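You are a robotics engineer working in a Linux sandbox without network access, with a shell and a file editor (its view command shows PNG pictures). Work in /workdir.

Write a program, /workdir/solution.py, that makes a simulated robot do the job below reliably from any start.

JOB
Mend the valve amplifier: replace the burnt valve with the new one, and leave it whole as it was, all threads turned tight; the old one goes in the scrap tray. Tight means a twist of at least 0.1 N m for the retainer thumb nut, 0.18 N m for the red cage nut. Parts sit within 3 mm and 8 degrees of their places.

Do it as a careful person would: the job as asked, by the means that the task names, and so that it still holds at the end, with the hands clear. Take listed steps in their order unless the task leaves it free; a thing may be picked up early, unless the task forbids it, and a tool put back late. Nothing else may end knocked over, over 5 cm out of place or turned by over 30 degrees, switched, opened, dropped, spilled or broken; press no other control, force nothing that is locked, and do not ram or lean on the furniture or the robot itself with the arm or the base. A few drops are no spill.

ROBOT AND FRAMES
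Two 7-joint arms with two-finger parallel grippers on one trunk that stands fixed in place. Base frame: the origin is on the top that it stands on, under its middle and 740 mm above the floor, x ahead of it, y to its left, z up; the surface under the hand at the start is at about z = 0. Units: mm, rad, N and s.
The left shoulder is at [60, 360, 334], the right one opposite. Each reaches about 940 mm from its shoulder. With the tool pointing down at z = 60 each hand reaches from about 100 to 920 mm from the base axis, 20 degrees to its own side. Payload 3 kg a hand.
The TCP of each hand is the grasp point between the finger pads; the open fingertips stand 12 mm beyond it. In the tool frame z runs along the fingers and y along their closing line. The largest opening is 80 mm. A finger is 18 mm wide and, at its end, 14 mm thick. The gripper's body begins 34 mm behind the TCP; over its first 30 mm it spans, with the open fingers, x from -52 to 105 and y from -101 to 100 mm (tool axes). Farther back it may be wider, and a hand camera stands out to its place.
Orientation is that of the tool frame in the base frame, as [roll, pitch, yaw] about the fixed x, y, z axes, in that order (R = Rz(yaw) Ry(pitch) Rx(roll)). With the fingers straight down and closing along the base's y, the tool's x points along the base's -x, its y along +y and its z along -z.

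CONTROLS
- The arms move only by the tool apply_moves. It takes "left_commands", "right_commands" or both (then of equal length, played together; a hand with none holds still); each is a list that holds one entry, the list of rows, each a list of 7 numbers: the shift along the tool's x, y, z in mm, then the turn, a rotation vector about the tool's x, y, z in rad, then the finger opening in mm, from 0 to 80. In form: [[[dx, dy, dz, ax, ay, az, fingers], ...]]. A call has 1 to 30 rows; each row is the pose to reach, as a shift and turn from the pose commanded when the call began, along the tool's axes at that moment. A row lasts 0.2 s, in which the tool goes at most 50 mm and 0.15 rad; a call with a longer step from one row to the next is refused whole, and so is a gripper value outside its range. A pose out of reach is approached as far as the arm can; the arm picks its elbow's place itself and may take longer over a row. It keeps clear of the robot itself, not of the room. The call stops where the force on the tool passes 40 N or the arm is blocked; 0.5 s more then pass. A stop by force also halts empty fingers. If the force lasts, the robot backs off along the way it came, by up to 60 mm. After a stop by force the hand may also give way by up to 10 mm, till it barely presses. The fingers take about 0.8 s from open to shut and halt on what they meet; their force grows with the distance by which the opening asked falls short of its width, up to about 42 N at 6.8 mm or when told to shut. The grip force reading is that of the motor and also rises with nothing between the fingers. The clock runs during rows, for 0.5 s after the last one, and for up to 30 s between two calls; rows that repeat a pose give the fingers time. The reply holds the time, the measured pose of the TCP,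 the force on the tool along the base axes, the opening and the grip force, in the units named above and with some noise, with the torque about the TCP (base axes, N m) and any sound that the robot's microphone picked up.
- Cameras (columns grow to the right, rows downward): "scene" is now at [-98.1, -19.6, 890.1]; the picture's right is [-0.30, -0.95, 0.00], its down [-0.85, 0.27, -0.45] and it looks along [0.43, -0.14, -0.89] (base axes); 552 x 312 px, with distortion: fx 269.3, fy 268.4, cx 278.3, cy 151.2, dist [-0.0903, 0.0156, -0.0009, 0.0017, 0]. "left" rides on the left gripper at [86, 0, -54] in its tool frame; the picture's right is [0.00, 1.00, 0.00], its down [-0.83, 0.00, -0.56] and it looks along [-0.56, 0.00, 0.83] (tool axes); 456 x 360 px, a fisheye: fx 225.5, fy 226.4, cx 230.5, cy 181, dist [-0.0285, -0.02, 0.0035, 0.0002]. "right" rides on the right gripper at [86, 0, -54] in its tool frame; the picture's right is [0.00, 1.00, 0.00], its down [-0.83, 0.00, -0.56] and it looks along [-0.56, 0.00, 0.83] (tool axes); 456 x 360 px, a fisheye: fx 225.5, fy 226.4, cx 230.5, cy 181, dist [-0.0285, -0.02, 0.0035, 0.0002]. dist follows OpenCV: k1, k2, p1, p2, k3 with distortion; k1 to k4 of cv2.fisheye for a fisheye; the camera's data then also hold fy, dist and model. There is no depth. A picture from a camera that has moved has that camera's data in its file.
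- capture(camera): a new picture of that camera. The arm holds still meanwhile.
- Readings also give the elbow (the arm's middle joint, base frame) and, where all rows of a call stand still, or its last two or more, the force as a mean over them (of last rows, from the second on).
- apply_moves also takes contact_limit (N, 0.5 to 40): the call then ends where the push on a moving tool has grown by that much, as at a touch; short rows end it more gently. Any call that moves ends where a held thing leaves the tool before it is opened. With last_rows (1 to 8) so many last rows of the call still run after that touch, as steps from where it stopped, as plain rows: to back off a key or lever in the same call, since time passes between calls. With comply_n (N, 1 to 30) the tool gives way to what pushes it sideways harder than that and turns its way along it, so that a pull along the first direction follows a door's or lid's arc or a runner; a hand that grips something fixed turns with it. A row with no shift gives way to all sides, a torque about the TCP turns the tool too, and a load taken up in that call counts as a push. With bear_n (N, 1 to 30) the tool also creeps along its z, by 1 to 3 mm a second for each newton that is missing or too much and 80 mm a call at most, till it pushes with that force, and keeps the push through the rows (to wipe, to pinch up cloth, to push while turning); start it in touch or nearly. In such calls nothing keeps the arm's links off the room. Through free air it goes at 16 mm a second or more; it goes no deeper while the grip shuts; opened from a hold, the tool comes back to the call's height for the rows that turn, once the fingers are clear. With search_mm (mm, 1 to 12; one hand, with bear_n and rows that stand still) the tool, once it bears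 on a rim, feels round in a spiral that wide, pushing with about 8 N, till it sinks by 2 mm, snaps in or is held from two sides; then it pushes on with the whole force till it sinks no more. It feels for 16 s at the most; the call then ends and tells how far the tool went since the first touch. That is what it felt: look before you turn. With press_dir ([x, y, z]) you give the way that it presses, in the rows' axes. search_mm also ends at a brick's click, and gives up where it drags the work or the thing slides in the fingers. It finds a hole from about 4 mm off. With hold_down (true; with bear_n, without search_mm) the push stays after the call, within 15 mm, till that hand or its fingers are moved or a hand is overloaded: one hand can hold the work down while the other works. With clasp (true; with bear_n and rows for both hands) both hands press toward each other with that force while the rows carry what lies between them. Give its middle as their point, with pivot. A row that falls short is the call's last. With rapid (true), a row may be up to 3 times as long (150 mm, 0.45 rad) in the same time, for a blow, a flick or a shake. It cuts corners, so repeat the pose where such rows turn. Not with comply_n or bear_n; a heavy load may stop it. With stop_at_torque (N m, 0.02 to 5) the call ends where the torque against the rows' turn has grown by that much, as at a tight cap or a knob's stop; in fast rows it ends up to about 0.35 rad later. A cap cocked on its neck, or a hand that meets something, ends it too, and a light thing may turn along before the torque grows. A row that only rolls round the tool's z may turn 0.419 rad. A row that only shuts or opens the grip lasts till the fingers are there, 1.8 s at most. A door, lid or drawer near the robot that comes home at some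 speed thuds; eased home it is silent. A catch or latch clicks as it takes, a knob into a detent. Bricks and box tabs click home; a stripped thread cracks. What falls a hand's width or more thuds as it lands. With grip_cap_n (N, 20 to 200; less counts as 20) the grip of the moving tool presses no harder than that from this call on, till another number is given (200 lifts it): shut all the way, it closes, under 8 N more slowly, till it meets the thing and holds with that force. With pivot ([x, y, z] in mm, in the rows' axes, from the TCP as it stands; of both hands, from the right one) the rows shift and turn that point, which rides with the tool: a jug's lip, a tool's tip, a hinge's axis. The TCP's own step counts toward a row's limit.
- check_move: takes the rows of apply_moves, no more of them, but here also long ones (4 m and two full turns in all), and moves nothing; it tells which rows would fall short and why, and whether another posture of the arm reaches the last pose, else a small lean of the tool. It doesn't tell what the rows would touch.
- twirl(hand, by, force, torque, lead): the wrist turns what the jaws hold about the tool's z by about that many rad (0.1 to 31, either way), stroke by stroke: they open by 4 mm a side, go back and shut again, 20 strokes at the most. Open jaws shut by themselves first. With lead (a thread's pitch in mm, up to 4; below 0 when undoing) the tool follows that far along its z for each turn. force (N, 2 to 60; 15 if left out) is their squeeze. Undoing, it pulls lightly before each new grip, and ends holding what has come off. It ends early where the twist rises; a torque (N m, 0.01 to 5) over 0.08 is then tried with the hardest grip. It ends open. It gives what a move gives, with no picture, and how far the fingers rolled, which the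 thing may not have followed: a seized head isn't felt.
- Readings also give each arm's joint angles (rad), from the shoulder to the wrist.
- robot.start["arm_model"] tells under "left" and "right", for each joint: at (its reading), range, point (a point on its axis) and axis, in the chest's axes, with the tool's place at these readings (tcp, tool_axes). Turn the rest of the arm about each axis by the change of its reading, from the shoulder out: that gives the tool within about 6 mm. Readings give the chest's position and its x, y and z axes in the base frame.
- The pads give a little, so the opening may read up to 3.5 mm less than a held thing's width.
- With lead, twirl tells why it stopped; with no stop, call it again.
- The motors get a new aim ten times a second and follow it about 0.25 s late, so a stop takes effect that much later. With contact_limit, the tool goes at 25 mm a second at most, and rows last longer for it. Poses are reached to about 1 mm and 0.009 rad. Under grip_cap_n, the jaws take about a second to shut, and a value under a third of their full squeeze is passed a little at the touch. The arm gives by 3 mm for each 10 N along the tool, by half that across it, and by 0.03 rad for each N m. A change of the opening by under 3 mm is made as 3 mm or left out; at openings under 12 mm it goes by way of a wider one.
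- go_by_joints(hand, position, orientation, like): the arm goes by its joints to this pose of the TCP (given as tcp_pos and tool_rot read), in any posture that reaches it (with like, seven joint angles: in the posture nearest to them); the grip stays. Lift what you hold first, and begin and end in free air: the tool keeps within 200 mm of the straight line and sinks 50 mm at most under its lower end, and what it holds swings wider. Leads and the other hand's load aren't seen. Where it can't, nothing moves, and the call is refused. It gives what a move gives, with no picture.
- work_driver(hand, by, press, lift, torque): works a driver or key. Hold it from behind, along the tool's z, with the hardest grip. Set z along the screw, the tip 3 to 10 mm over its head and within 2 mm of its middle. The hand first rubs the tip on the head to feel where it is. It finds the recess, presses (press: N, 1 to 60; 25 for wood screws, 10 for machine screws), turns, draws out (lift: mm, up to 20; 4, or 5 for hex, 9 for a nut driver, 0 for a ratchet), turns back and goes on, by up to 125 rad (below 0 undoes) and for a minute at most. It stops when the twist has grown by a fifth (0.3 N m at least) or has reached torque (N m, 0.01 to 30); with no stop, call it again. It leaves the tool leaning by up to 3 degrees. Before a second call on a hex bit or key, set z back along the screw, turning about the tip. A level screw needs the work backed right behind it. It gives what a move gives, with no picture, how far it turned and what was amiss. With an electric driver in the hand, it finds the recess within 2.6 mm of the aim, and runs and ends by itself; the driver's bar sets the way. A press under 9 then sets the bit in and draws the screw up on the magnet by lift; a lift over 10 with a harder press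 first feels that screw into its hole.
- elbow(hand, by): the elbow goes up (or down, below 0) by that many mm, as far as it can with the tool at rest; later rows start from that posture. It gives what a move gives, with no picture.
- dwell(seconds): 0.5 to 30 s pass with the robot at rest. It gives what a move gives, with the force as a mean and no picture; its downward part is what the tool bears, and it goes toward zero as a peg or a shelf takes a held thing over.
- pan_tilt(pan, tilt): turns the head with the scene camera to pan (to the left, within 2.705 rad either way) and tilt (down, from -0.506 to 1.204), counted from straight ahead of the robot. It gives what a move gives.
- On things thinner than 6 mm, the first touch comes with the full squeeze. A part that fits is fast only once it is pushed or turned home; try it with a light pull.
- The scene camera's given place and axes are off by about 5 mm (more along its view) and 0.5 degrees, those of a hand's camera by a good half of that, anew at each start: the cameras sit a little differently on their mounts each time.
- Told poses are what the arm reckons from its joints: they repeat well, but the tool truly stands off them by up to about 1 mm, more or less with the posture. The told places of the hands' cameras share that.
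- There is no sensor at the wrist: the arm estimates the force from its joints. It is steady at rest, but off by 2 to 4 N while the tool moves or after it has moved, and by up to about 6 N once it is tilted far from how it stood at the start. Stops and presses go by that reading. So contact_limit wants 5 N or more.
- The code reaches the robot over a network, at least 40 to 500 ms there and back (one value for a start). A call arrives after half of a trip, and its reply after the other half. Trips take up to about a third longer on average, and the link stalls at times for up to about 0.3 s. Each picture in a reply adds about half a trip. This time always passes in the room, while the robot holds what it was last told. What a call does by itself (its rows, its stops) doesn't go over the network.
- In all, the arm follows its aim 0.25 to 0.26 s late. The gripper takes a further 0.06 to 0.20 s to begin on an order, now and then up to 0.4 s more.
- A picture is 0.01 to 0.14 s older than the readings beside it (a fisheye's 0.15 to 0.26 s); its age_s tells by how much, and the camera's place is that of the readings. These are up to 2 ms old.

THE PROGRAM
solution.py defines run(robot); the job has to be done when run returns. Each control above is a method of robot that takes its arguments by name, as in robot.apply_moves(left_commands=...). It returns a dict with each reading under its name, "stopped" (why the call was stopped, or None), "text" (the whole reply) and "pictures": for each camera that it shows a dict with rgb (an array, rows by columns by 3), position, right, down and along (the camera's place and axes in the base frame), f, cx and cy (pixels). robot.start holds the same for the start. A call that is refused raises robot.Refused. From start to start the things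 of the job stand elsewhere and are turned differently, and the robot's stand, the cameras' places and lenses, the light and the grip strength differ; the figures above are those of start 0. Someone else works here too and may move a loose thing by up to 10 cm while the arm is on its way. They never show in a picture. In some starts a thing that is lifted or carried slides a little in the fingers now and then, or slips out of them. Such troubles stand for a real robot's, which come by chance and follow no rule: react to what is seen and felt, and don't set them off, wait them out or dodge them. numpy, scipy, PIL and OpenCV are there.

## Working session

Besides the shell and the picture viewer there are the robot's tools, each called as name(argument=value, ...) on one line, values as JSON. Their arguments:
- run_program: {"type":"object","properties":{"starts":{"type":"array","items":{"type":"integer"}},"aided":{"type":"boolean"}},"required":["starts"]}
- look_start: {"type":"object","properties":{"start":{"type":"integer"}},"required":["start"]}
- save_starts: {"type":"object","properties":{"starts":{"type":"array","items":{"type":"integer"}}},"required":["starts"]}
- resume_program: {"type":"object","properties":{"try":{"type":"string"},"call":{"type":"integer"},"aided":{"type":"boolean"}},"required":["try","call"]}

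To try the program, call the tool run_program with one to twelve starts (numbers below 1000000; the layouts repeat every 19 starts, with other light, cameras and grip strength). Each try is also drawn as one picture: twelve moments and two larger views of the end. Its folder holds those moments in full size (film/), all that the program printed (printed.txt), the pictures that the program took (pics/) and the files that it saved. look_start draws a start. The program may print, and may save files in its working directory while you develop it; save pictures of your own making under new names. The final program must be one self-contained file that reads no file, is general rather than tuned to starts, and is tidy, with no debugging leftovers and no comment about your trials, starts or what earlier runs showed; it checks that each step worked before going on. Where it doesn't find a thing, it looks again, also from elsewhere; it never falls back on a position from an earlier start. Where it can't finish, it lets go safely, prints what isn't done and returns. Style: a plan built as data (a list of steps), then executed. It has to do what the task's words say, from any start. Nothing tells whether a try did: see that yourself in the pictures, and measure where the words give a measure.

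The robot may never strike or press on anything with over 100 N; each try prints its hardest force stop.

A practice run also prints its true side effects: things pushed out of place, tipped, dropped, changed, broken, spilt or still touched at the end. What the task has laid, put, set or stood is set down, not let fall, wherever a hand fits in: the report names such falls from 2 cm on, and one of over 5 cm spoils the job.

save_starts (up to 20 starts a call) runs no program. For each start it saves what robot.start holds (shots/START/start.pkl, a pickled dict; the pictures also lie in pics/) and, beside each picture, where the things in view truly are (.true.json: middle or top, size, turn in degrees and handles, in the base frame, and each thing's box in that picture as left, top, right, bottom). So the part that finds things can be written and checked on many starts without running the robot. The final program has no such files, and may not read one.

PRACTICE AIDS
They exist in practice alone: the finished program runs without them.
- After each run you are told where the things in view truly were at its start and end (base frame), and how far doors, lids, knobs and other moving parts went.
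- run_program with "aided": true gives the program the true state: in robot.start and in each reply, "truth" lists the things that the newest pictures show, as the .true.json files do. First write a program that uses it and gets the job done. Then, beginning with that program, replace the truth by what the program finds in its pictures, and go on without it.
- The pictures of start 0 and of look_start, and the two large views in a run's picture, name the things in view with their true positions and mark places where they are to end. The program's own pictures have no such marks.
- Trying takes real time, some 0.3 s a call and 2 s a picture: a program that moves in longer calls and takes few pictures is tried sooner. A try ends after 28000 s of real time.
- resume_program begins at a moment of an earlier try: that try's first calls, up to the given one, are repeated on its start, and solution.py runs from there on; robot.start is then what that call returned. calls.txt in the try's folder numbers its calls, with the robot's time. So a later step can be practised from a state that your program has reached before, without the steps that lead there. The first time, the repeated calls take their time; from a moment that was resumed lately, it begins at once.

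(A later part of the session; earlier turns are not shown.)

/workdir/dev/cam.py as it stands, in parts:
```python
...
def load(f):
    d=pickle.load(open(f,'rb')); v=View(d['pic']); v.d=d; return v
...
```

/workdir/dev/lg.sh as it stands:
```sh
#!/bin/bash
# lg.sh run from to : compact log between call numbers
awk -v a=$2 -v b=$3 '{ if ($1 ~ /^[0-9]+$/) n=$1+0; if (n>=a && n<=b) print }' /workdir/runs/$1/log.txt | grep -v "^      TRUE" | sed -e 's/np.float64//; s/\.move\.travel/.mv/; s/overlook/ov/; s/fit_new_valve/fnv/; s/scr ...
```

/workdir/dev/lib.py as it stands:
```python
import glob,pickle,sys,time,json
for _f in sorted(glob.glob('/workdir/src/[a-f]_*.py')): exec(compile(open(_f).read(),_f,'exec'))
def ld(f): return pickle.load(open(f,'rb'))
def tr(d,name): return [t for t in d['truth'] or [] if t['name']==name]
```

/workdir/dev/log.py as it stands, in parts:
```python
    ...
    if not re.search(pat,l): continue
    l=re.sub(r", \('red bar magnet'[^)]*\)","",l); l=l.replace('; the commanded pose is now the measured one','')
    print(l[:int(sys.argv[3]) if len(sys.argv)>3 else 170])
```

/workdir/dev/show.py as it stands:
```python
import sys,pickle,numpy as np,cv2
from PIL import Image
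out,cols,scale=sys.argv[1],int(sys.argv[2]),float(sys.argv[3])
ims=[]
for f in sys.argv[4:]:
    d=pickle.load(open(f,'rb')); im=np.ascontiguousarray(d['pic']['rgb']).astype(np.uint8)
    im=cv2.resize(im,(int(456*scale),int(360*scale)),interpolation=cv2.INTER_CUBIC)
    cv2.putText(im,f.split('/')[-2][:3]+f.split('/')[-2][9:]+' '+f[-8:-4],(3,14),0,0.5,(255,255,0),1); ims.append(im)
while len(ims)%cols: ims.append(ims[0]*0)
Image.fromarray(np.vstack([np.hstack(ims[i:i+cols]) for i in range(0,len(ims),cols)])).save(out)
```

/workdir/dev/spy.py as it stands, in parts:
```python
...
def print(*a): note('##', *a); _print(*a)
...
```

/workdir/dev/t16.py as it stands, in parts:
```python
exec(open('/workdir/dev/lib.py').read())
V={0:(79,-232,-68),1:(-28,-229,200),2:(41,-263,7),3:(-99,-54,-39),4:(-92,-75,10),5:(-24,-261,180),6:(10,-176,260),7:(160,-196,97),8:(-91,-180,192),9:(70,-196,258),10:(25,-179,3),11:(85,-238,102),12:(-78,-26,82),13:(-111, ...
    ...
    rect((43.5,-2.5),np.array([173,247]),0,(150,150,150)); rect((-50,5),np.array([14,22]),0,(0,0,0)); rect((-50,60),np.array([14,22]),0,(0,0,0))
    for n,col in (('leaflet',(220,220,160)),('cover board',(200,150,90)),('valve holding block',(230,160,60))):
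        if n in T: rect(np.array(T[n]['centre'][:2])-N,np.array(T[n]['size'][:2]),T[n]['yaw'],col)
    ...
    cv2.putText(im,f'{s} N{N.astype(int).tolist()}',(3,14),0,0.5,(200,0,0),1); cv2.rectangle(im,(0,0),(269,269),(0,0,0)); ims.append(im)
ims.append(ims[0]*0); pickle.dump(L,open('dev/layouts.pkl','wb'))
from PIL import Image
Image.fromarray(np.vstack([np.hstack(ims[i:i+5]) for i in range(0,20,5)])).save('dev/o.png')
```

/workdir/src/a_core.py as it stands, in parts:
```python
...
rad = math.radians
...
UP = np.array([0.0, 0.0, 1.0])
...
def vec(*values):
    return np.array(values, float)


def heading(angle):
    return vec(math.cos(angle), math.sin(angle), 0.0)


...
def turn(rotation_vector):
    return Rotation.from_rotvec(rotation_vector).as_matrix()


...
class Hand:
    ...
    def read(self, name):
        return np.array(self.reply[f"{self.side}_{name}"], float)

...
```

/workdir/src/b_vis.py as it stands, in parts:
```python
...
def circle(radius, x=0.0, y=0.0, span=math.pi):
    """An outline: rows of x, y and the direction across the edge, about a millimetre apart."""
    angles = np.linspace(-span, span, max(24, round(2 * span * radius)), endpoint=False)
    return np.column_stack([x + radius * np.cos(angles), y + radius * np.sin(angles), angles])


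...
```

```bash
cd /workdir; for r in runs/01[1-6]_*; do if [ -f $r/log.txt ]; then grep -B4 -E "held thing|lost what" $r/log.txt | grep -v "TRUE\|TEXT\|^   >" | grep -E "^[0-9]" | sed -e "s/^/${r#runs/} /; s/, / /g; s/STOP stopped in/STOP/" | cut -c1-210 | tail -12; fi; done; grep -h "twirl" -m3 runs/016_start12/log.txt | head -0; grep -E "_tw " runs/016_start12/log.txt | cut -c1-120 | head -8; for r in runs/01[1-6]_*; do echo -n "$r "; grep -h "'grip_cap_n': 200" $r/log.txt | sed -E 's/.* w [0-9.]+ ([0-9.]+) .*/\1/' | sort -n | tail -3 | head -1; done
```

```text
013_start0 57 t141 undo.turn_nut.stroke L [304.2 -87.5 181.9] yaw 33 tilt 0 F [0.7 1.8 1.4] Tz 0.01 w 27.3 28.0 {'grip_cap_n': 30}  
013_start0 58 t142 undo.comes_up L [304.2 -87.2 184.5] yaw 33 tilt 0 F [0.4 1.2 1.5] Tz -0.08 w 27.3 27.9   
013_start0 59 t144 undo.comes_up.feel L [304.2 -87.3 193.0] yaw 33 tilt 0 F [1.5 1.5 1.0] Tz -0.15 w 27.3 28.0 {'contact_limit': 8}  
013_start0 60 t145 undo.lift L [303.9 -87.1 203.1] yaw 33 tilt 0 F [-0.5 0.9 -1.5] Tz -0.17 w 27.3 28.3   
013_start0 61 t151 undo.park.move.travel L [444.0 322.9 56.0] yaw -90 tilt 0 F [0.1 1.9 0.4] Tz 0.17 w 5.2 0.2  STOP row 25 (left hand): the held thing left the tool; the commanded pose is now the measured one 
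013_start0 105 t241 undo.grip_on_thread.close_on.grip.fingers L [304.1 -184.0 155.2] yaw 108 tilt 0 F [-3.3 4.5 6.2] Tz 0.14 w 15.7 42.0 {'grip_cap_n': 200}  
013_start0 106 t243 undo.turn_nut.stroke L [304.1 -184.0 155.2] yaw 108 tilt 0 F [-0.7 3.3 1.0] Tz 0.13 w 27.6 0.0   
013_start0 107 t246 undo.turn_nut.stroke L [303.7 -183.8 156.3] yaw 29 tilt 0 F [-2.1 2.3 6.0] Tz -0.07 w 15.7 41.8 {'grip_cap_n': 200}  
013_start0 108 t251 undo.turn_nut.stroke L [308.5 -182.1 151.5] yaw 111 tilt 0 F [9.0 -2.4 -5.9] Tz 1.48 w 30.1 10.3   
013_start0 109 t258 undo.turn_nut.stroke L [299.0 -178.8 151.5] yaw -54 tilt 1 F [-0.6 2.8 0.3] Tz 0.09 w 0.0 31.4 {'grip_cap_n': 200} STOP row 11 (left hand): the held thing left the tool; the commanded pose i
014_start0 352 t762 put_back.take.close_on.settle L [632.0 324.9 23.1] yaw -90 tilt 0 F [1.7 0.4 1.0] Tz 0.24 w 47.9 0.0   
014_start0 353 t763 put_back.take.close_on.feel L [631.8 324.9 12.6] yaw -90 tilt 0 F [1.4 1.8 0.3] Tz 0.28 w 47.9 0.0 {'contact_limit': 8}  
014_start0 354 t765 put_back.take.close_on.grip.fingers L [631.9 324.9 12.9] yaw -90 tilt 0 F [1.1 2.3 1.2] Tz 0.25 w 35.3 25.1 {'grip_cap_n': 30}  
014_start0 355 t767 put_back.take.lift L [632.1 325.3 37.5] yaw -90 tilt 0 F [-0.5 1.8 -1.6] Tz -0.19 w 35.3 25.5   
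014_start0 356 t769 put_back.lower_onto.move.travel L [632.9 324.3 196.4] yaw -90 tilt 0 F [0.7 2.5 -0.2] Tz -0.06 w 10.8 0.1  STOP row 6 (left hand): the held thing left the tool; the commanded pose is now the
014_start0 365 t784 put_back.take.close_on.settle L [633.8 325.1 23.0] yaw -83 tilt 0 F [1.0 0.7 2.3] Tz 0.06 w 48.3 0.1   
014_start0 366 t785 put_back.take.close_on.feel L [633.7 325.1 13.1] yaw -83 tilt 0 F [-0.6 1.3 0.9] Tz 0.04 w 48.3 0.1 {'contact_limit': 8}  
014_start0 367 t786 put_back.take.close_on.grip.fingers L [633.7 325.1 13.2] yaw -83 tilt 0 F [-0.4 1.2 0.9] Tz 0.06 w 35.3 26.8 {'grip_cap_n': 30}  
014_start0 368 t788 put_back.take.lift L [633.1 324.9 37.6] yaw -83 tilt 0 F [1.2 1.1 -1.8] Tz -0.05 w 35.3 27.2   
014_start0 369 t790 put_back.lower_onto.move.travel L [633.9 325.6 147.2] yaw -83 tilt 0 F [0.5 1.4 -0.5] Tz -0.03 w 17.1 0.1  STOP row 4 (left hand): the held thing left the tool; the commanded pose is now the
014_start1 305 t615 fit_new_valve.pick_up.draw_out L [247.1 -113.4 42.1] yaw 19 tilt 15 F [-1.6 -1.5 16.7] Tz -0.04 w 12.5 6.9   
014_start1 306 t616 fit_new_valve.pick_up.draw_out.feel L [246.9 -114.3 43.2] yaw 19 tilt 15 F [-0.4 -1.7 4.3] Tz 0.11 w 0.0 0.6 {'contact_limit': 10} STOP row 1 (left hand): the held thing left the tool; the c
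014_start1 316 t634 fit_new_valve.pick_up.draw_out.settle L [247.1 -113.6 50.4] yaw 19 tilt 15 F [-0.7 0.1 0.8] Tz 0.15 w 39.9 0.1   
014_start1 317 t636 fit_new_valve.pick_up.draw_out.settle L [247.1 -114.3 50.3] yaw 19 tilt 15 F [-1.0 -1.7 2.1] Tz 0.21 w 39.9 0.1   
014_start1 318 t638 fit_new_valve.pick_up.draw_out.feel L [246.3 -110.5 34.6] yaw 19 tilt 15 F [-1.5 -0.2 1.6] Tz 0.14 w 39.9 0.0 {'contact_limit': 8}  
014_start1 319 t640 fit_new_valve.pick_up.draw_out.fingers L [246.4 -110.5 36.5] yaw 19 tilt 15 F [0.2 -1.2 5.8] Tz 0.15 w 25.8 20.2 {'grip_cap_n': 20}  
014_start1 320 t642 fit_new_valve.pick_up.draw_out L [247.3 -114.3 43.6] yaw 19 tilt 15 F [0.0 -0.7 3.7] Tz 0.01 w 0.0 33.9  STOP row 1 (left hand): the held thing left the tool; the commanded pose is now the m
014_start1 329 t659 fit_new_valve.pick_up.draw_out.settle L [246.8 -112.4 50.7] yaw 24 tilt 15 F [-0.2 0.8 2.3] Tz 0.09 w 39.9 0.0   
014_start1 330 t660 fit_new_valve.pick_up.draw_out.settle L [247.1 -113.9 50.5] yaw 24 tilt 15 F [-0.8 0.4 1.4] Tz 0.12 w 39.9 0.0   
014_start1 331 t663 fit_new_valve.pick_up.draw_out.feel L [245.7 -108.7 35.0] yaw 24 tilt 15 F [-1.6 0.4 0.1] Tz 0.07 w 39.9 0.0 {'contact_limit': 8}  
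014_start1 332 t664 fit_new_valve.pick_up.draw_out.fingers L [245.9 -110.1 38.9] yaw 23 tilt 15 F [-1.8 -0.4 13.3] Tz 0.12 w 21.7 15.5 {'grip_cap_n': 20}  
014_start1 333 t666 fit_new_valve.pick_up.draw_out L [247.3 -112.2 43.7] yaw 23 tilt 15 F [-0.5 0.1 1.5] Tz 0.12 w 0.0 34.3  STOP row 1 (left hand): the held thing left the tool; the commanded pose is now the m
014_start3 372 t790 put_back.take.close_on.settle L [635.3 318.4 22.8] yaw 90 tilt 0 F [0.1 1.5 -0.6] Tz -0.07 w 48.3 0.0   
014_start3 373 t791 put_back.take.close_on.feel L [635.2 319.2 12.9] yaw 90 tilt 0 F [0.6 0.4 0.0] Tz -0.02 w 48.3 0.1 {'contact_limit': 8}  
014_start3 374 t794 put_back.take.close_on.grip.fingers L [635.1 319.2 12.9] yaw 90 tilt 0 F [0.7 0.4 0.1] Tz -0.02 w 35.4 24.5 {'grip_cap_n': 30}  
014_start3 375 t796 put_back.take.lift L [634.9 318.9 37.5] yaw 90 tilt 0 F [0.3 0.0 -2.3] Tz -0.17 w 35.4 24.9   
014_start3 376 t802 put_back.lower_onto.move.travel L [360.8 -66.9 316.0] yaw -58 tilt 1 F [1.8 -0.1 -0.5] Tz -0.22 w 23.1 0.1  STOP row 29 (left hand): the held thing left the tool; the commanded pose is now t
94 t134 _exp._tw L [303.7, 13.1, 175.1] yaw -88 tilt 0 F [0.1, 0.0, 0.1] Tz 0.01 w 41.6 0.0 {'by': 0.9, 'force': 20, 'to
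96 t149 _exp._tw L [303.8, 13.1, 175.1] yaw -95 tilt 0 F [-0.5, 1.6, 1.6] Tz 0.0 w 42.6 0.0 {'by': 0.9, 'force': 20, 'to
98 t166 _exp._tw L [303.7, 12.2, 175.1] yaw -63 tilt 0 F [-0.1, -0.1, -1.9] Tz 0.04 w 41.8 0.0 {'by': 0.9, 'force': 20, 
105 t180 _exp._tw L [303.5, 12.0, 175.8] yaw -112 tilt 0 F [-1.2, -0.2, 0.7] Tz 0.07 w 42.6 0.1 {'by': 0.9, 'force': 20,
107 t196 _exp._tw L [303.6, 12.0, 175.4] yaw -90 tilt 0 F [-1.9, -0.1, 0.1] Tz 0.1 w 41.6 0.0 {'by': 0.9, 'force': 20, '
109 t213 _exp._tw L [303.8, 11.8, 174.6] yaw -93 tilt 0 F [0.0, -0.6, 0.3] Tz 0.11 w 43.0 0.1 {'by': 0.9, 'force': 20, '
116 t228 _exp._tw L [303.6, 12.0, 175.4] yaw -111 tilt 0 F [-1.1, 1.4, -0.4] Tz 0.07 w 41.6 0.0 {'by': 0.9, 'force': 20,
118 t243 _exp._tw L [303.7, 12.1, 175.2] yaw -92 tilt 0 F [0.0, -1.5, 1.3] Tz 0.17 w 41.6 0.0 {'by': 0.9, 'force': 20, '
runs/011_start0 runs/011_start1 runs/011_start2 runs/011_start3 runs/011_start4 runs/011_start5 runs/012_start0 runs/013_start0 41.8
runs/014_start0 42.4
runs/014_start1 44.5
runs/014_start12 46.4
runs/014_start3 41.4
runs/014_start9 35.4
runs/015_start12 46.2
runs/015_start2 40.1
runs/016_start12 46.4
runs/016_start4 47.4grep: runs/011_start0/log.txt: No such file or directory
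grep: runs/011_start1/log.txt: No such file or directory
grep: runs/011_start2/log.txt: No such file or directory
grep: runs/011_start3/log.txt: No such file or directory
grep: runs/011_start4/log.txt: No such file or directory
grep: runs/011_start5/log.txt: No such file or directory
```

```bash
cd /workdir; cat > dev/t17.py <<'EOF'
exec(open('dev/lib.py').read())
from PIL import Image
L=pickle.load(open('dev/layouts.pkl','rb'))
ims=[]
for k in range(19):
    N,(dx,dy,az),T=L[k]
    im=np.full((300,300,3),255,np.uint8)
    P=lambda x,y:(int(60+( -(y))*0.6),int(170-x*0.6))
    def box(cx,cy,sx,sy,yaw,col):
        pts=(np.array([(-1,-1,0),(1,-1,0),(1,1,0),(-1,1,0)])*vec(sx/2,sy/2,0))@turn(UP*rad(yaw)).T+vec(cx,cy,0)
        cv2.polylines(im,[np.array([P(*p[:2]) for p in pts])],True,col,1)
    box(43.5,-2.5,173,247,0,(0,0,0))
    for n,t in T.items():
        if n in('valve holding block','brass base plate','red bar magnet','leaflet','pickup cover','blue bar magnet'):
            box(t['centre'][0]-N[0],t['centre'][1]-N[1],t['size'][0],t['size'][1],t['yaw'],(200,120,0) if 'block' in n else (120,120,120))
    box(dx,dy,85,32,az,(0,0,255)); p=vec(dx,dy,0)-heading(rad(az))*35; cv2.circle(im,P(*p[:2]),4,(255,0,0),-1)
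    cv2.line(im,P(-200,-302),P(200,-302),(0,160,0),1)
    cv2.putText(im,str(k),(3,14),0,0.5,(0,0,0),1); im[:,-1]=0; im[-1]=0; ims.append(im)
ims.append(ims[0]*0)
Image.fromarray(np.vstack([np.hstack(ims[i:i+5]) for i in range(0,20,5)])).save('dev/o.png')
EOF
python3 dev/t17.py
```

```text
(no output)
```

View /workdir/dev/o.png

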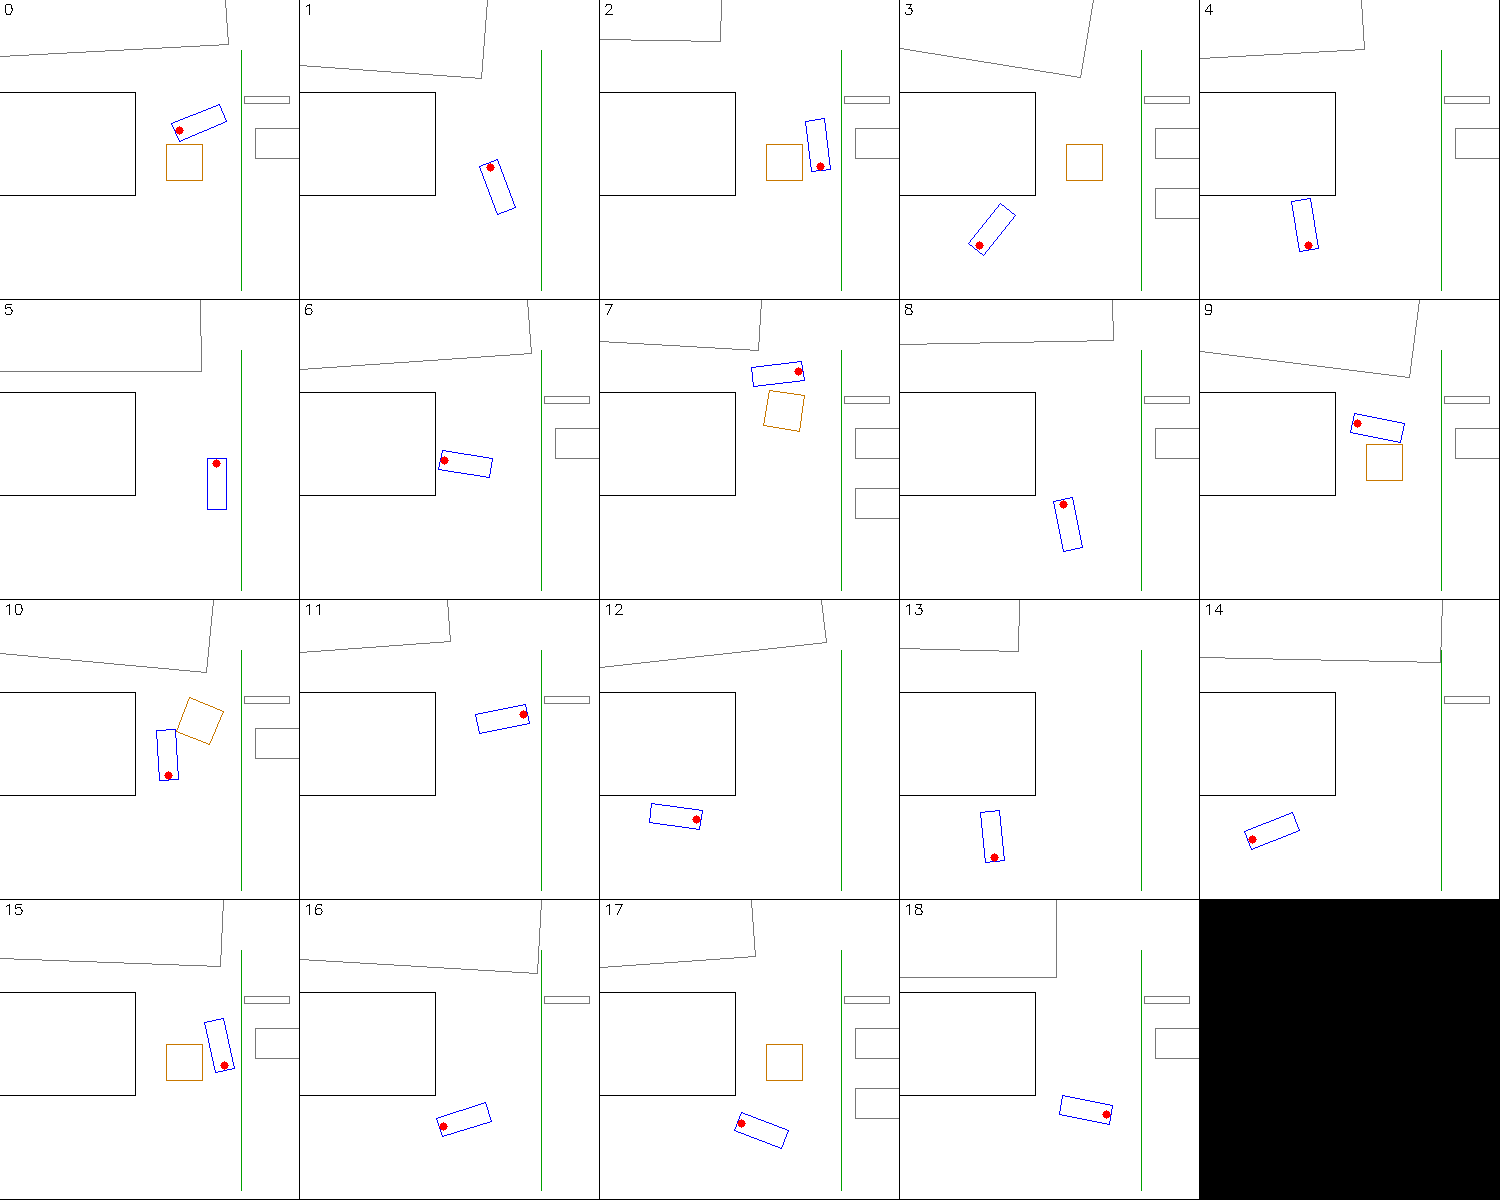

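```bash
cd /workdir; python3 - <<'EOF'
import glob,pickle
for f in sorted(glob.glob('runs/014_*/c*.pkl')):
    d=pickle.load(open(f,'rb'))
    if 'valve' in d['where'] and ('locate_valve' in d['where']):
        print(f[5:], d['where'][-40:], [round(x) for x in d['pic']['position']], [(t['name'][:5],[round(c) for c in t['centre']],t['yaw']) for t in d['truth'] if t['name'] in('new valve','valve holding block') ] if 'fit' in d['where'] else '')
EOF
```

```text
014_start0/c0275.pkl scrap_burnt_valve.locate_valve.overlook [284, 164, 230] 
014_start0/c0280.pkl k_up.locate_valve.valve_guesses.overlook [327, -317, 398] [('new v', [383, -320, 15], -158.0), ('valve', [316, -295, 11], -90.0)]
014_start0/c0283.pkl _new_valve.pick_up.locate_valve.overlook [386, -319, 229] [('new v', [383, -320, 15], -158.0), ('valve', [316, -295, 11], -90.0)]
014_start1/c0265.pkl scrap_burnt_valve.locate_valve.overlook [265, 390, 230] 
014_start1/c0268.pkl k_up.locate_valve.valve_guesses.overlook [275, -118, 399] [('new v', [226, -117, 15], 110.0), ('valve', [214, -70, 11], -68.0)]
014_start1/c0271.pkl _new_valve.pick_up.locate_valve.overlook [226, -117, 229] [('new v', [226, -117, 15], 110.0), ('valve', [214, -70, 11], -68.0)]
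014_start1/c0284.pkl _new_valve.pick_up.locate_valve.overlook [226, -114, 229] [('new v', [226, -116, 15], 115.0), ('valve', [214, -69, 11], -69.0)]
014_start1/c0297.pkl _new_valve.pick_up.locate_valve.overlook [226, -114, 229] [('new v', [226, -115, 15], 115.0), ('valve', [214, -69, 11], -69.0)]
014_start1/c0312.pkl _new_valve.pick_up.locate_valve.overlook [229, -114, 228] [('new v', [226, -113, 15], 117.0), ('valve', [213, -68, 11], -68.0)]
014_start1/c0325.pkl _new_valve.pick_up.locate_valve.overlook [228, -111, 230] [('new v', [226, -112, 15], 117.0), ('valve', [213, -68, 11], -68.0)]
014_start12/c0261.pkl scrap_burnt_valve.locate_valve.overlook [318, 281, 230] 
014_start12/c0266.pkl k_up.locate_valve.valve_guesses.overlook [325, -218, 400] [('new v', [226, -14, 15], -8.0), ('valve', [316, -195, 11], -90.0)]
014_start12/c0269.pkl _new_valve.pick_up.locate_valve.overlook [228, -13, 230] [('new v', [226, -14, 15], -8.0), ('valve', [316, -195, 11], -90.0)]
014_start12/c0284.pkl _new_valve.pick_up.locate_valve.overlook [188, 14, 230] [('new v', [189, 13, 15], -9.0), ('valve', [316, -195, 11], -90.0)]
014_start3/c0294.pkl scrap_burnt_valve.locate_valve.overlook [354, 175, 231] 
014_start3/c0299.pkl k_up.locate_valve.valve_guesses.overlook [325, -320, 400] [('new v', [205, -142, 15], -129.0), ('valve', [316, -295, 11], -90.0)]
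014_start3/c0305.pkl _new_valve.pick_up.locate_valve.overlook [206, -144, 231] [('new v', [205, -142, 15], -129.0), ('valve', [316, -295, 11], -90.0)]
014_start9/c0262.pkl scrap_burnt_valve.locate_valve.overlook [332, 225, 230] 
014_start9/c0267.pkl k_up.locate_valve.valve_guesses.overlook [321, -220, 400] [('new v', [374, -184, 15], 168.0), ('valve', [316, -195, 11], -90.0)]
014_start9/c0270.pkl _new_valve.pick_up.locate_valve.overlook [373, -185, 230] [('new v', [374, -184, 15], 168.0), ('valve', [316, -195, 11], -90.0)]
014_start9/c0286.pkl _new_valve.pick_up.locate_valve.overlook [376, -230, 230] [('new v', [377, -229, 15], 168.0), ('valve', [316, -195, 11], -90.0)]
014_start9/c0303.pkl _new_valve.pick_up.locate_valve.overlook [377, -232, 230] [('new v', [377, -230, 15], 169.0), ('valve', [316, -195, 11], -90.0)]
014_start9/c0320.pkl _new_valve.pick_up.locate_valve.overlook [378, -230, 230] [('new v', [379, -231, 15], 169.0), ('valve', [316, -195, 11], -90.0)]
014_start9/c0337.pkl _new_valve.pick_up.locate_valve.overlook [378, -233, 231] [('new v', [379, -231, 15], 170.0), ('valve', [316, -195, 11], -90.0)]
```

```bash
cd /workdir; python3 dev/show.py dev/o.png 3 1.1 runs/014_start0/c0283.pkl runs/014_start1/c0271.pkl runs/014_start12/c0269.pkl runs/014_start9/c0270.pkl runs/014_start9/c0286.pkl runs/014_start0/c0275.pkl; dev/lg.sh 014_start9 270 345 150 | grep -v "settle\|CHK\|PIC" | cut -c1-150 | head -70
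```

```text
   > match_outline ([373.2 -186.0 15.0] 252.3 (0.46))
   > first_reached (0 None)
   > first_reached (20 (23 -1 30 -8 19.5))
   > ways_out [[3.8 -44.8 0.0] [2.1 -24.9 0.0] [-2.1 24.9 0.0]]
272 t524 fnv.pick_up.draw_out.approach_valve.mv L [380.3 -178.0 75.1] yaw -110 tilt 33 F [0.2 0.4 1.7] Tz 0.33 w 39.9 0.0   
273 t526 fnv.pick_up.draw_out.approach_valve.mv L [380.0 -177.7 48.2] yaw -110 tilt 33 F [0.4 0.8 2.1] Tz 0.35 w 39.9 0.0   
276 t530 fnv.pick_up.draw_out.feel L [381.7 -168.9 35.5] yaw -110 tilt 33 F [-0.7 1.4 2.0] Tz -0.11 w 39.9 0.1 CL8  
277 t532 fnv.pick_up.draw_out.fingers L [381.8 -168.7 35.2] yaw -110 tilt 33 F [-0.7 1.4 2.0] Tz -0.11 w 27.7 20.4 cap20  
278 t532 fnv.pick_up.draw_out L [381.5 -168.8 36.0] yaw -110 tilt 33 F [-0.7 1.1 2.1] Tz -0.18 w 27.7 21.2   
279 t536 fnv.pick_up.draw_out.feel L [384.9 -213.4 36.0] yaw -110 tilt 33 F [-0.1 0.6 1.8] Tz 0.09 w 27.7 20.5 CL10  
280 t536 fnv.pick_up.draw_out L [385.0 -213.6 35.1] yaw -110 tilt 33 F [-0.6 0.2 3.4] Tz 0.03 w 27.7 21.1   
281 t537 fnv.pick_up.draw_out.release.fingers L [385.0 -213.6 34.1] yaw -110 tilt 33 F [-0.4 0.0 1.7] Tz 0.16 w 39.9 0.1   
282 t538 fnv.pick_up.draw_out.release.back_off L [383.5 -229.0 59.5] yaw -110 tilt 33 F [-1.5 0.7 0.9] Tz -0.15 w 39.9 0.1   
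284 t545 fnv.pick_up.lv.ov.mv L [333.3 -175.8 178.7] yaw 128 tilt 15 F [0.2 -1.1 -0.8] Tz 0.02 w 39.9 0.0   
285 t546 fnv.pick_up.lv.ov.mv L [333.6 -175.7 154.7] yaw 128 tilt 15 F [1.1 -1.7 0.0] Tz 0.03 w 39.9 0.1   
   > match_outline ([376.7 -231.9 15.0] 251.9 (0.47))
   > first_reached (28 (65 -1 0 0 0.0))
288 t552 fnv.pick_up.approach_valve.mv L [369.8 -254.5 49.4] yaw -108 tilt 2 F [0.2 0.6 0.7] Tz 0.01 w 35.6 0.0   
292 t560 fnv.pick_up.close_on.feel L [370.0 -252.6 13.0] yaw -108 tilt 2 F [-0.2 0.0 0.5] Tz 0.1 w 35.6 0.0 CL8  
293 t561 fnv.pick_up.close_on.grip.fingers L [370.1 -252.7 13.3] yaw -108 tilt 2 F [0.1 0.4 0.7] Tz 0.03 w 27.1 27.1 cap30  
294 t562 fnv.pick_up.lift L [369.8 -252.8 44.1] yaw -108 tilt 2 F [0.6 0.3 -0.3] Tz -0.17 w 27.1 27.4   
295 t569 fnv.pick_up.mv L [448.6 151.1 469.1] yaw -90 F [0.8 -0.3 -0.4] Tz -0.21 w 27.1 27.3   
296 fnv.pick_up.swing_to go_by_joints REFUSED it found no way there; nothing moved
## Mishap: it found no way there; nothing moved.
297 t576 free_hands.lay_flat.travel L [370.1 -253.2 53.7] yaw -108 tilt 2 F [0.2 -1.4 0.4] Tz -0.07 w 27.1 26.2   
298 t580 free_hands.lay_flat.feel L [370.0 -253.5 13.4] yaw -108 tilt 2 F [-0.8 -0.1 2.2] Tz 0.04 w 27.1 27.4 CL8  
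299 t581 free_hands.lay_flat.fingers L [370.1 -253.5 12.9] yaw -108 tilt 2 F [-0.1 0.4 5.2] Tz 0.1 w 36.0 0.6   
300 t582 free_hands.lay_flat.back_off L [369.0 -254.0 52.2] yaw -108 tilt 2 F [1.2 0.0 0.0] Tz -0.07 w 36.0 0.0   
302 t588 fnv.pick_up.lv.ov.mv L [334.4 -176.8 154.6] yaw 128 tilt 15 F [1.6 -0.7 -0.3] Tz 0.0 w 36.0 0.1   
   > match_outline ([378.6 -229.9 15.0] 252.7 (0.47))
   > first_reached (26 (65 -1 0 0 0.0))
305 t594 fnv.pick_up.approach_valve.mv L [371.6 -251.8 49.2] yaw -107 tilt 2 F [0.3 -0.6 1.0] Tz 0.11 w 36.0 0.0   
309 t601 fnv.pick_up.close_on.feel L [372.2 -250.9 13.7] yaw -107 tilt 2 F [0.1 -0.1 0.5] Tz 0.09 w 36.0 0.1 CL8  
310 t602 fnv.pick_up.close_on.grip.fingers L [372.3 -250.9 13.8] yaw -107 tilt 2 F [0.3 -0.1 0.6] Tz 0.1 w 27.1 27.1 cap30  
311 t604 fnv.pick_up.lift L [372.7 -251.5 43.9] yaw -107 tilt 2 F [0.6 -1.1 0.4] Tz -0.18 w 27.1 27.0   
312 t611 fnv.pick_up.mv L [448.9 151.4 468.7] yaw -90 F [0.1 -0.1 0.9] Tz -0.22 w 27.1 26.7   
313 fnv.pick_up.swing_to go_by_joints REFUSED it found no way there; nothing moved
## Mishap: it found no way there; nothing moved.
314 t617 free_hands.lay_flat.travel L [372.4 -250.7 53.6] yaw -107 tilt 2 F [0.0 0.1 0.3] Tz 0.12 w 27.1 26.4   
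315 t621 free_hands.lay_flat.feel L [372.7 -251.5 14.0] yaw -107 tilt 2 F [-0.9 0.6 3.9] Tz 0.07 w 27.1 27.0 CL8  
316 t623 free_hands.lay_flat.fingers L [372.7 -251.6 13.0] yaw -107 tilt 2 F [0.5 1.5 4.1] Tz -0.03 w 36.0 0.8   
317 t624 free_hands.lay_flat.back_off L [371.5 -252.1 51.7] yaw -107 tilt 2 F [-0.9 -0.1 1.2] Tz 0.03 w 36.0 0.1   
319 t630 fnv.pick_up.lv.ov.mv L [335.7 -175.2 154.8] yaw 128 tilt 15 F [1.3 -0.7 -0.7] Tz 0.25 w 36.0 0.0   
   > match_outline ([378.3 -233.5 15.0] 253.3 (0.45))
   > first_reached (47 (65 -1 0 0 0.0))
322 t637 fnv.pick_up.approach_valve.mv L [371.6 -256.1 50.3] yaw -107 tilt 2 F [0.0 -0.6 0.6] Tz -0.12 w 36.0 0.1   
326 t644 fnv.pick_up.close_on.feel L [372.2 -255.9 13.9] yaw -107 tilt 2 F [0.8 0.0 1.4] Tz 0.09 w 36.0 0.0 CL8  
327 t645 fnv.pick_up.close_on.grip.fingers L [372.5 -255.8 14.0] yaw -107 tilt 2 F [0.7 0.3 0.8] Tz 0.17 w 26.7 27.6 cap30  
328 t647 fnv.pick_up.lift L [371.8 -255.0 44.4] yaw -107 tilt 2 F [-1.1 0.3 -0.6] Tz -0.1 w 26.7 28.2   
329 t653 fnv.pick_up.mv L [449.0 150.4 469.1] yaw -90 F [0.8 -0.9 0.0] Tz -0.15 w 26.7 27.6   
330 fnv.pick_up.swing_to go_by_joints REFUSED it found no way there; nothing moved
## Mishap: it found no way there; nothing moved.
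331 t660 free_hands.lay_flat.travel L [372.3 -255.0 54.1] yaw -107 tilt 2 F [0.3 -0.2 0.3] Tz 0.16 w 26.7 27.9   
332 t664 free_hands.lay_flat.feel L [372.1 -255.6 13.9] yaw -107 tilt 2 F [0.2 0.2 0.7] Tz 0.26 w 26.7 27.5 CL8 STOP row 17 touch
333 t666 free_hands.lay_flat.fingers L [372.2 -254.9 14.2] yaw -107 tilt 2 F [-0.8 0.2 0.4] Tz -0.11 w 35.6 0.0   
334 t667 free_hands.lay_flat.back_off L [371.6 -256.8 53.8] yaw -107 tilt 2 F [0.1 -0.4 0.1] Tz -0.09 w 35.6 0.0   
336 t673 fnv.pick_up.lv.ov.mv L [335.8 -178.6 155.5] yaw 128 tilt 15 F [-0.1 -1.3 0.0] Tz 0.08 w 35.6 0.1   
   > match_outline ([378.8 -232.3 15.0] 254.0 (0.47))
   > first_reached (36 (65 -1 0 0 0.0))
339 t680 fnv.pick_up.approach_valve.mv L [372.1 -254.8 50.0] yaw -106 tilt 2 F [-0.9 0.7 1.7] Tz -0.14 w 35.6 0.0   
342 t685 fnv.pick_up.close_on.feel L [372.9 -254.6 13.9] yaw -106 tilt 2 F [-1.5 -0.5 1.3] Tz 0.06 w 35.6 0.0 CL8  
343 t686 fnv.pick_up.close_on.grip.fingers L [372.8 -254.7 14.0] yaw -106 tilt 2 F [-1.4 -0.5 1.2] Tz 0.06 w 26.7 27.7 cap30  
344 t688 fnv.pick_up.lift L [372.8 -254.4 43.6] yaw -106 tilt 2 F [0.0 -0.1 -0.3] Tz -0.17 w 26.7 27.2   
345 t695 fnv.pick_up.mv L [449.0 150.1 469.6] yaw -90 F [0.5 -0.4 1.0] Tz 0.08 w 26.7 27.5   
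```

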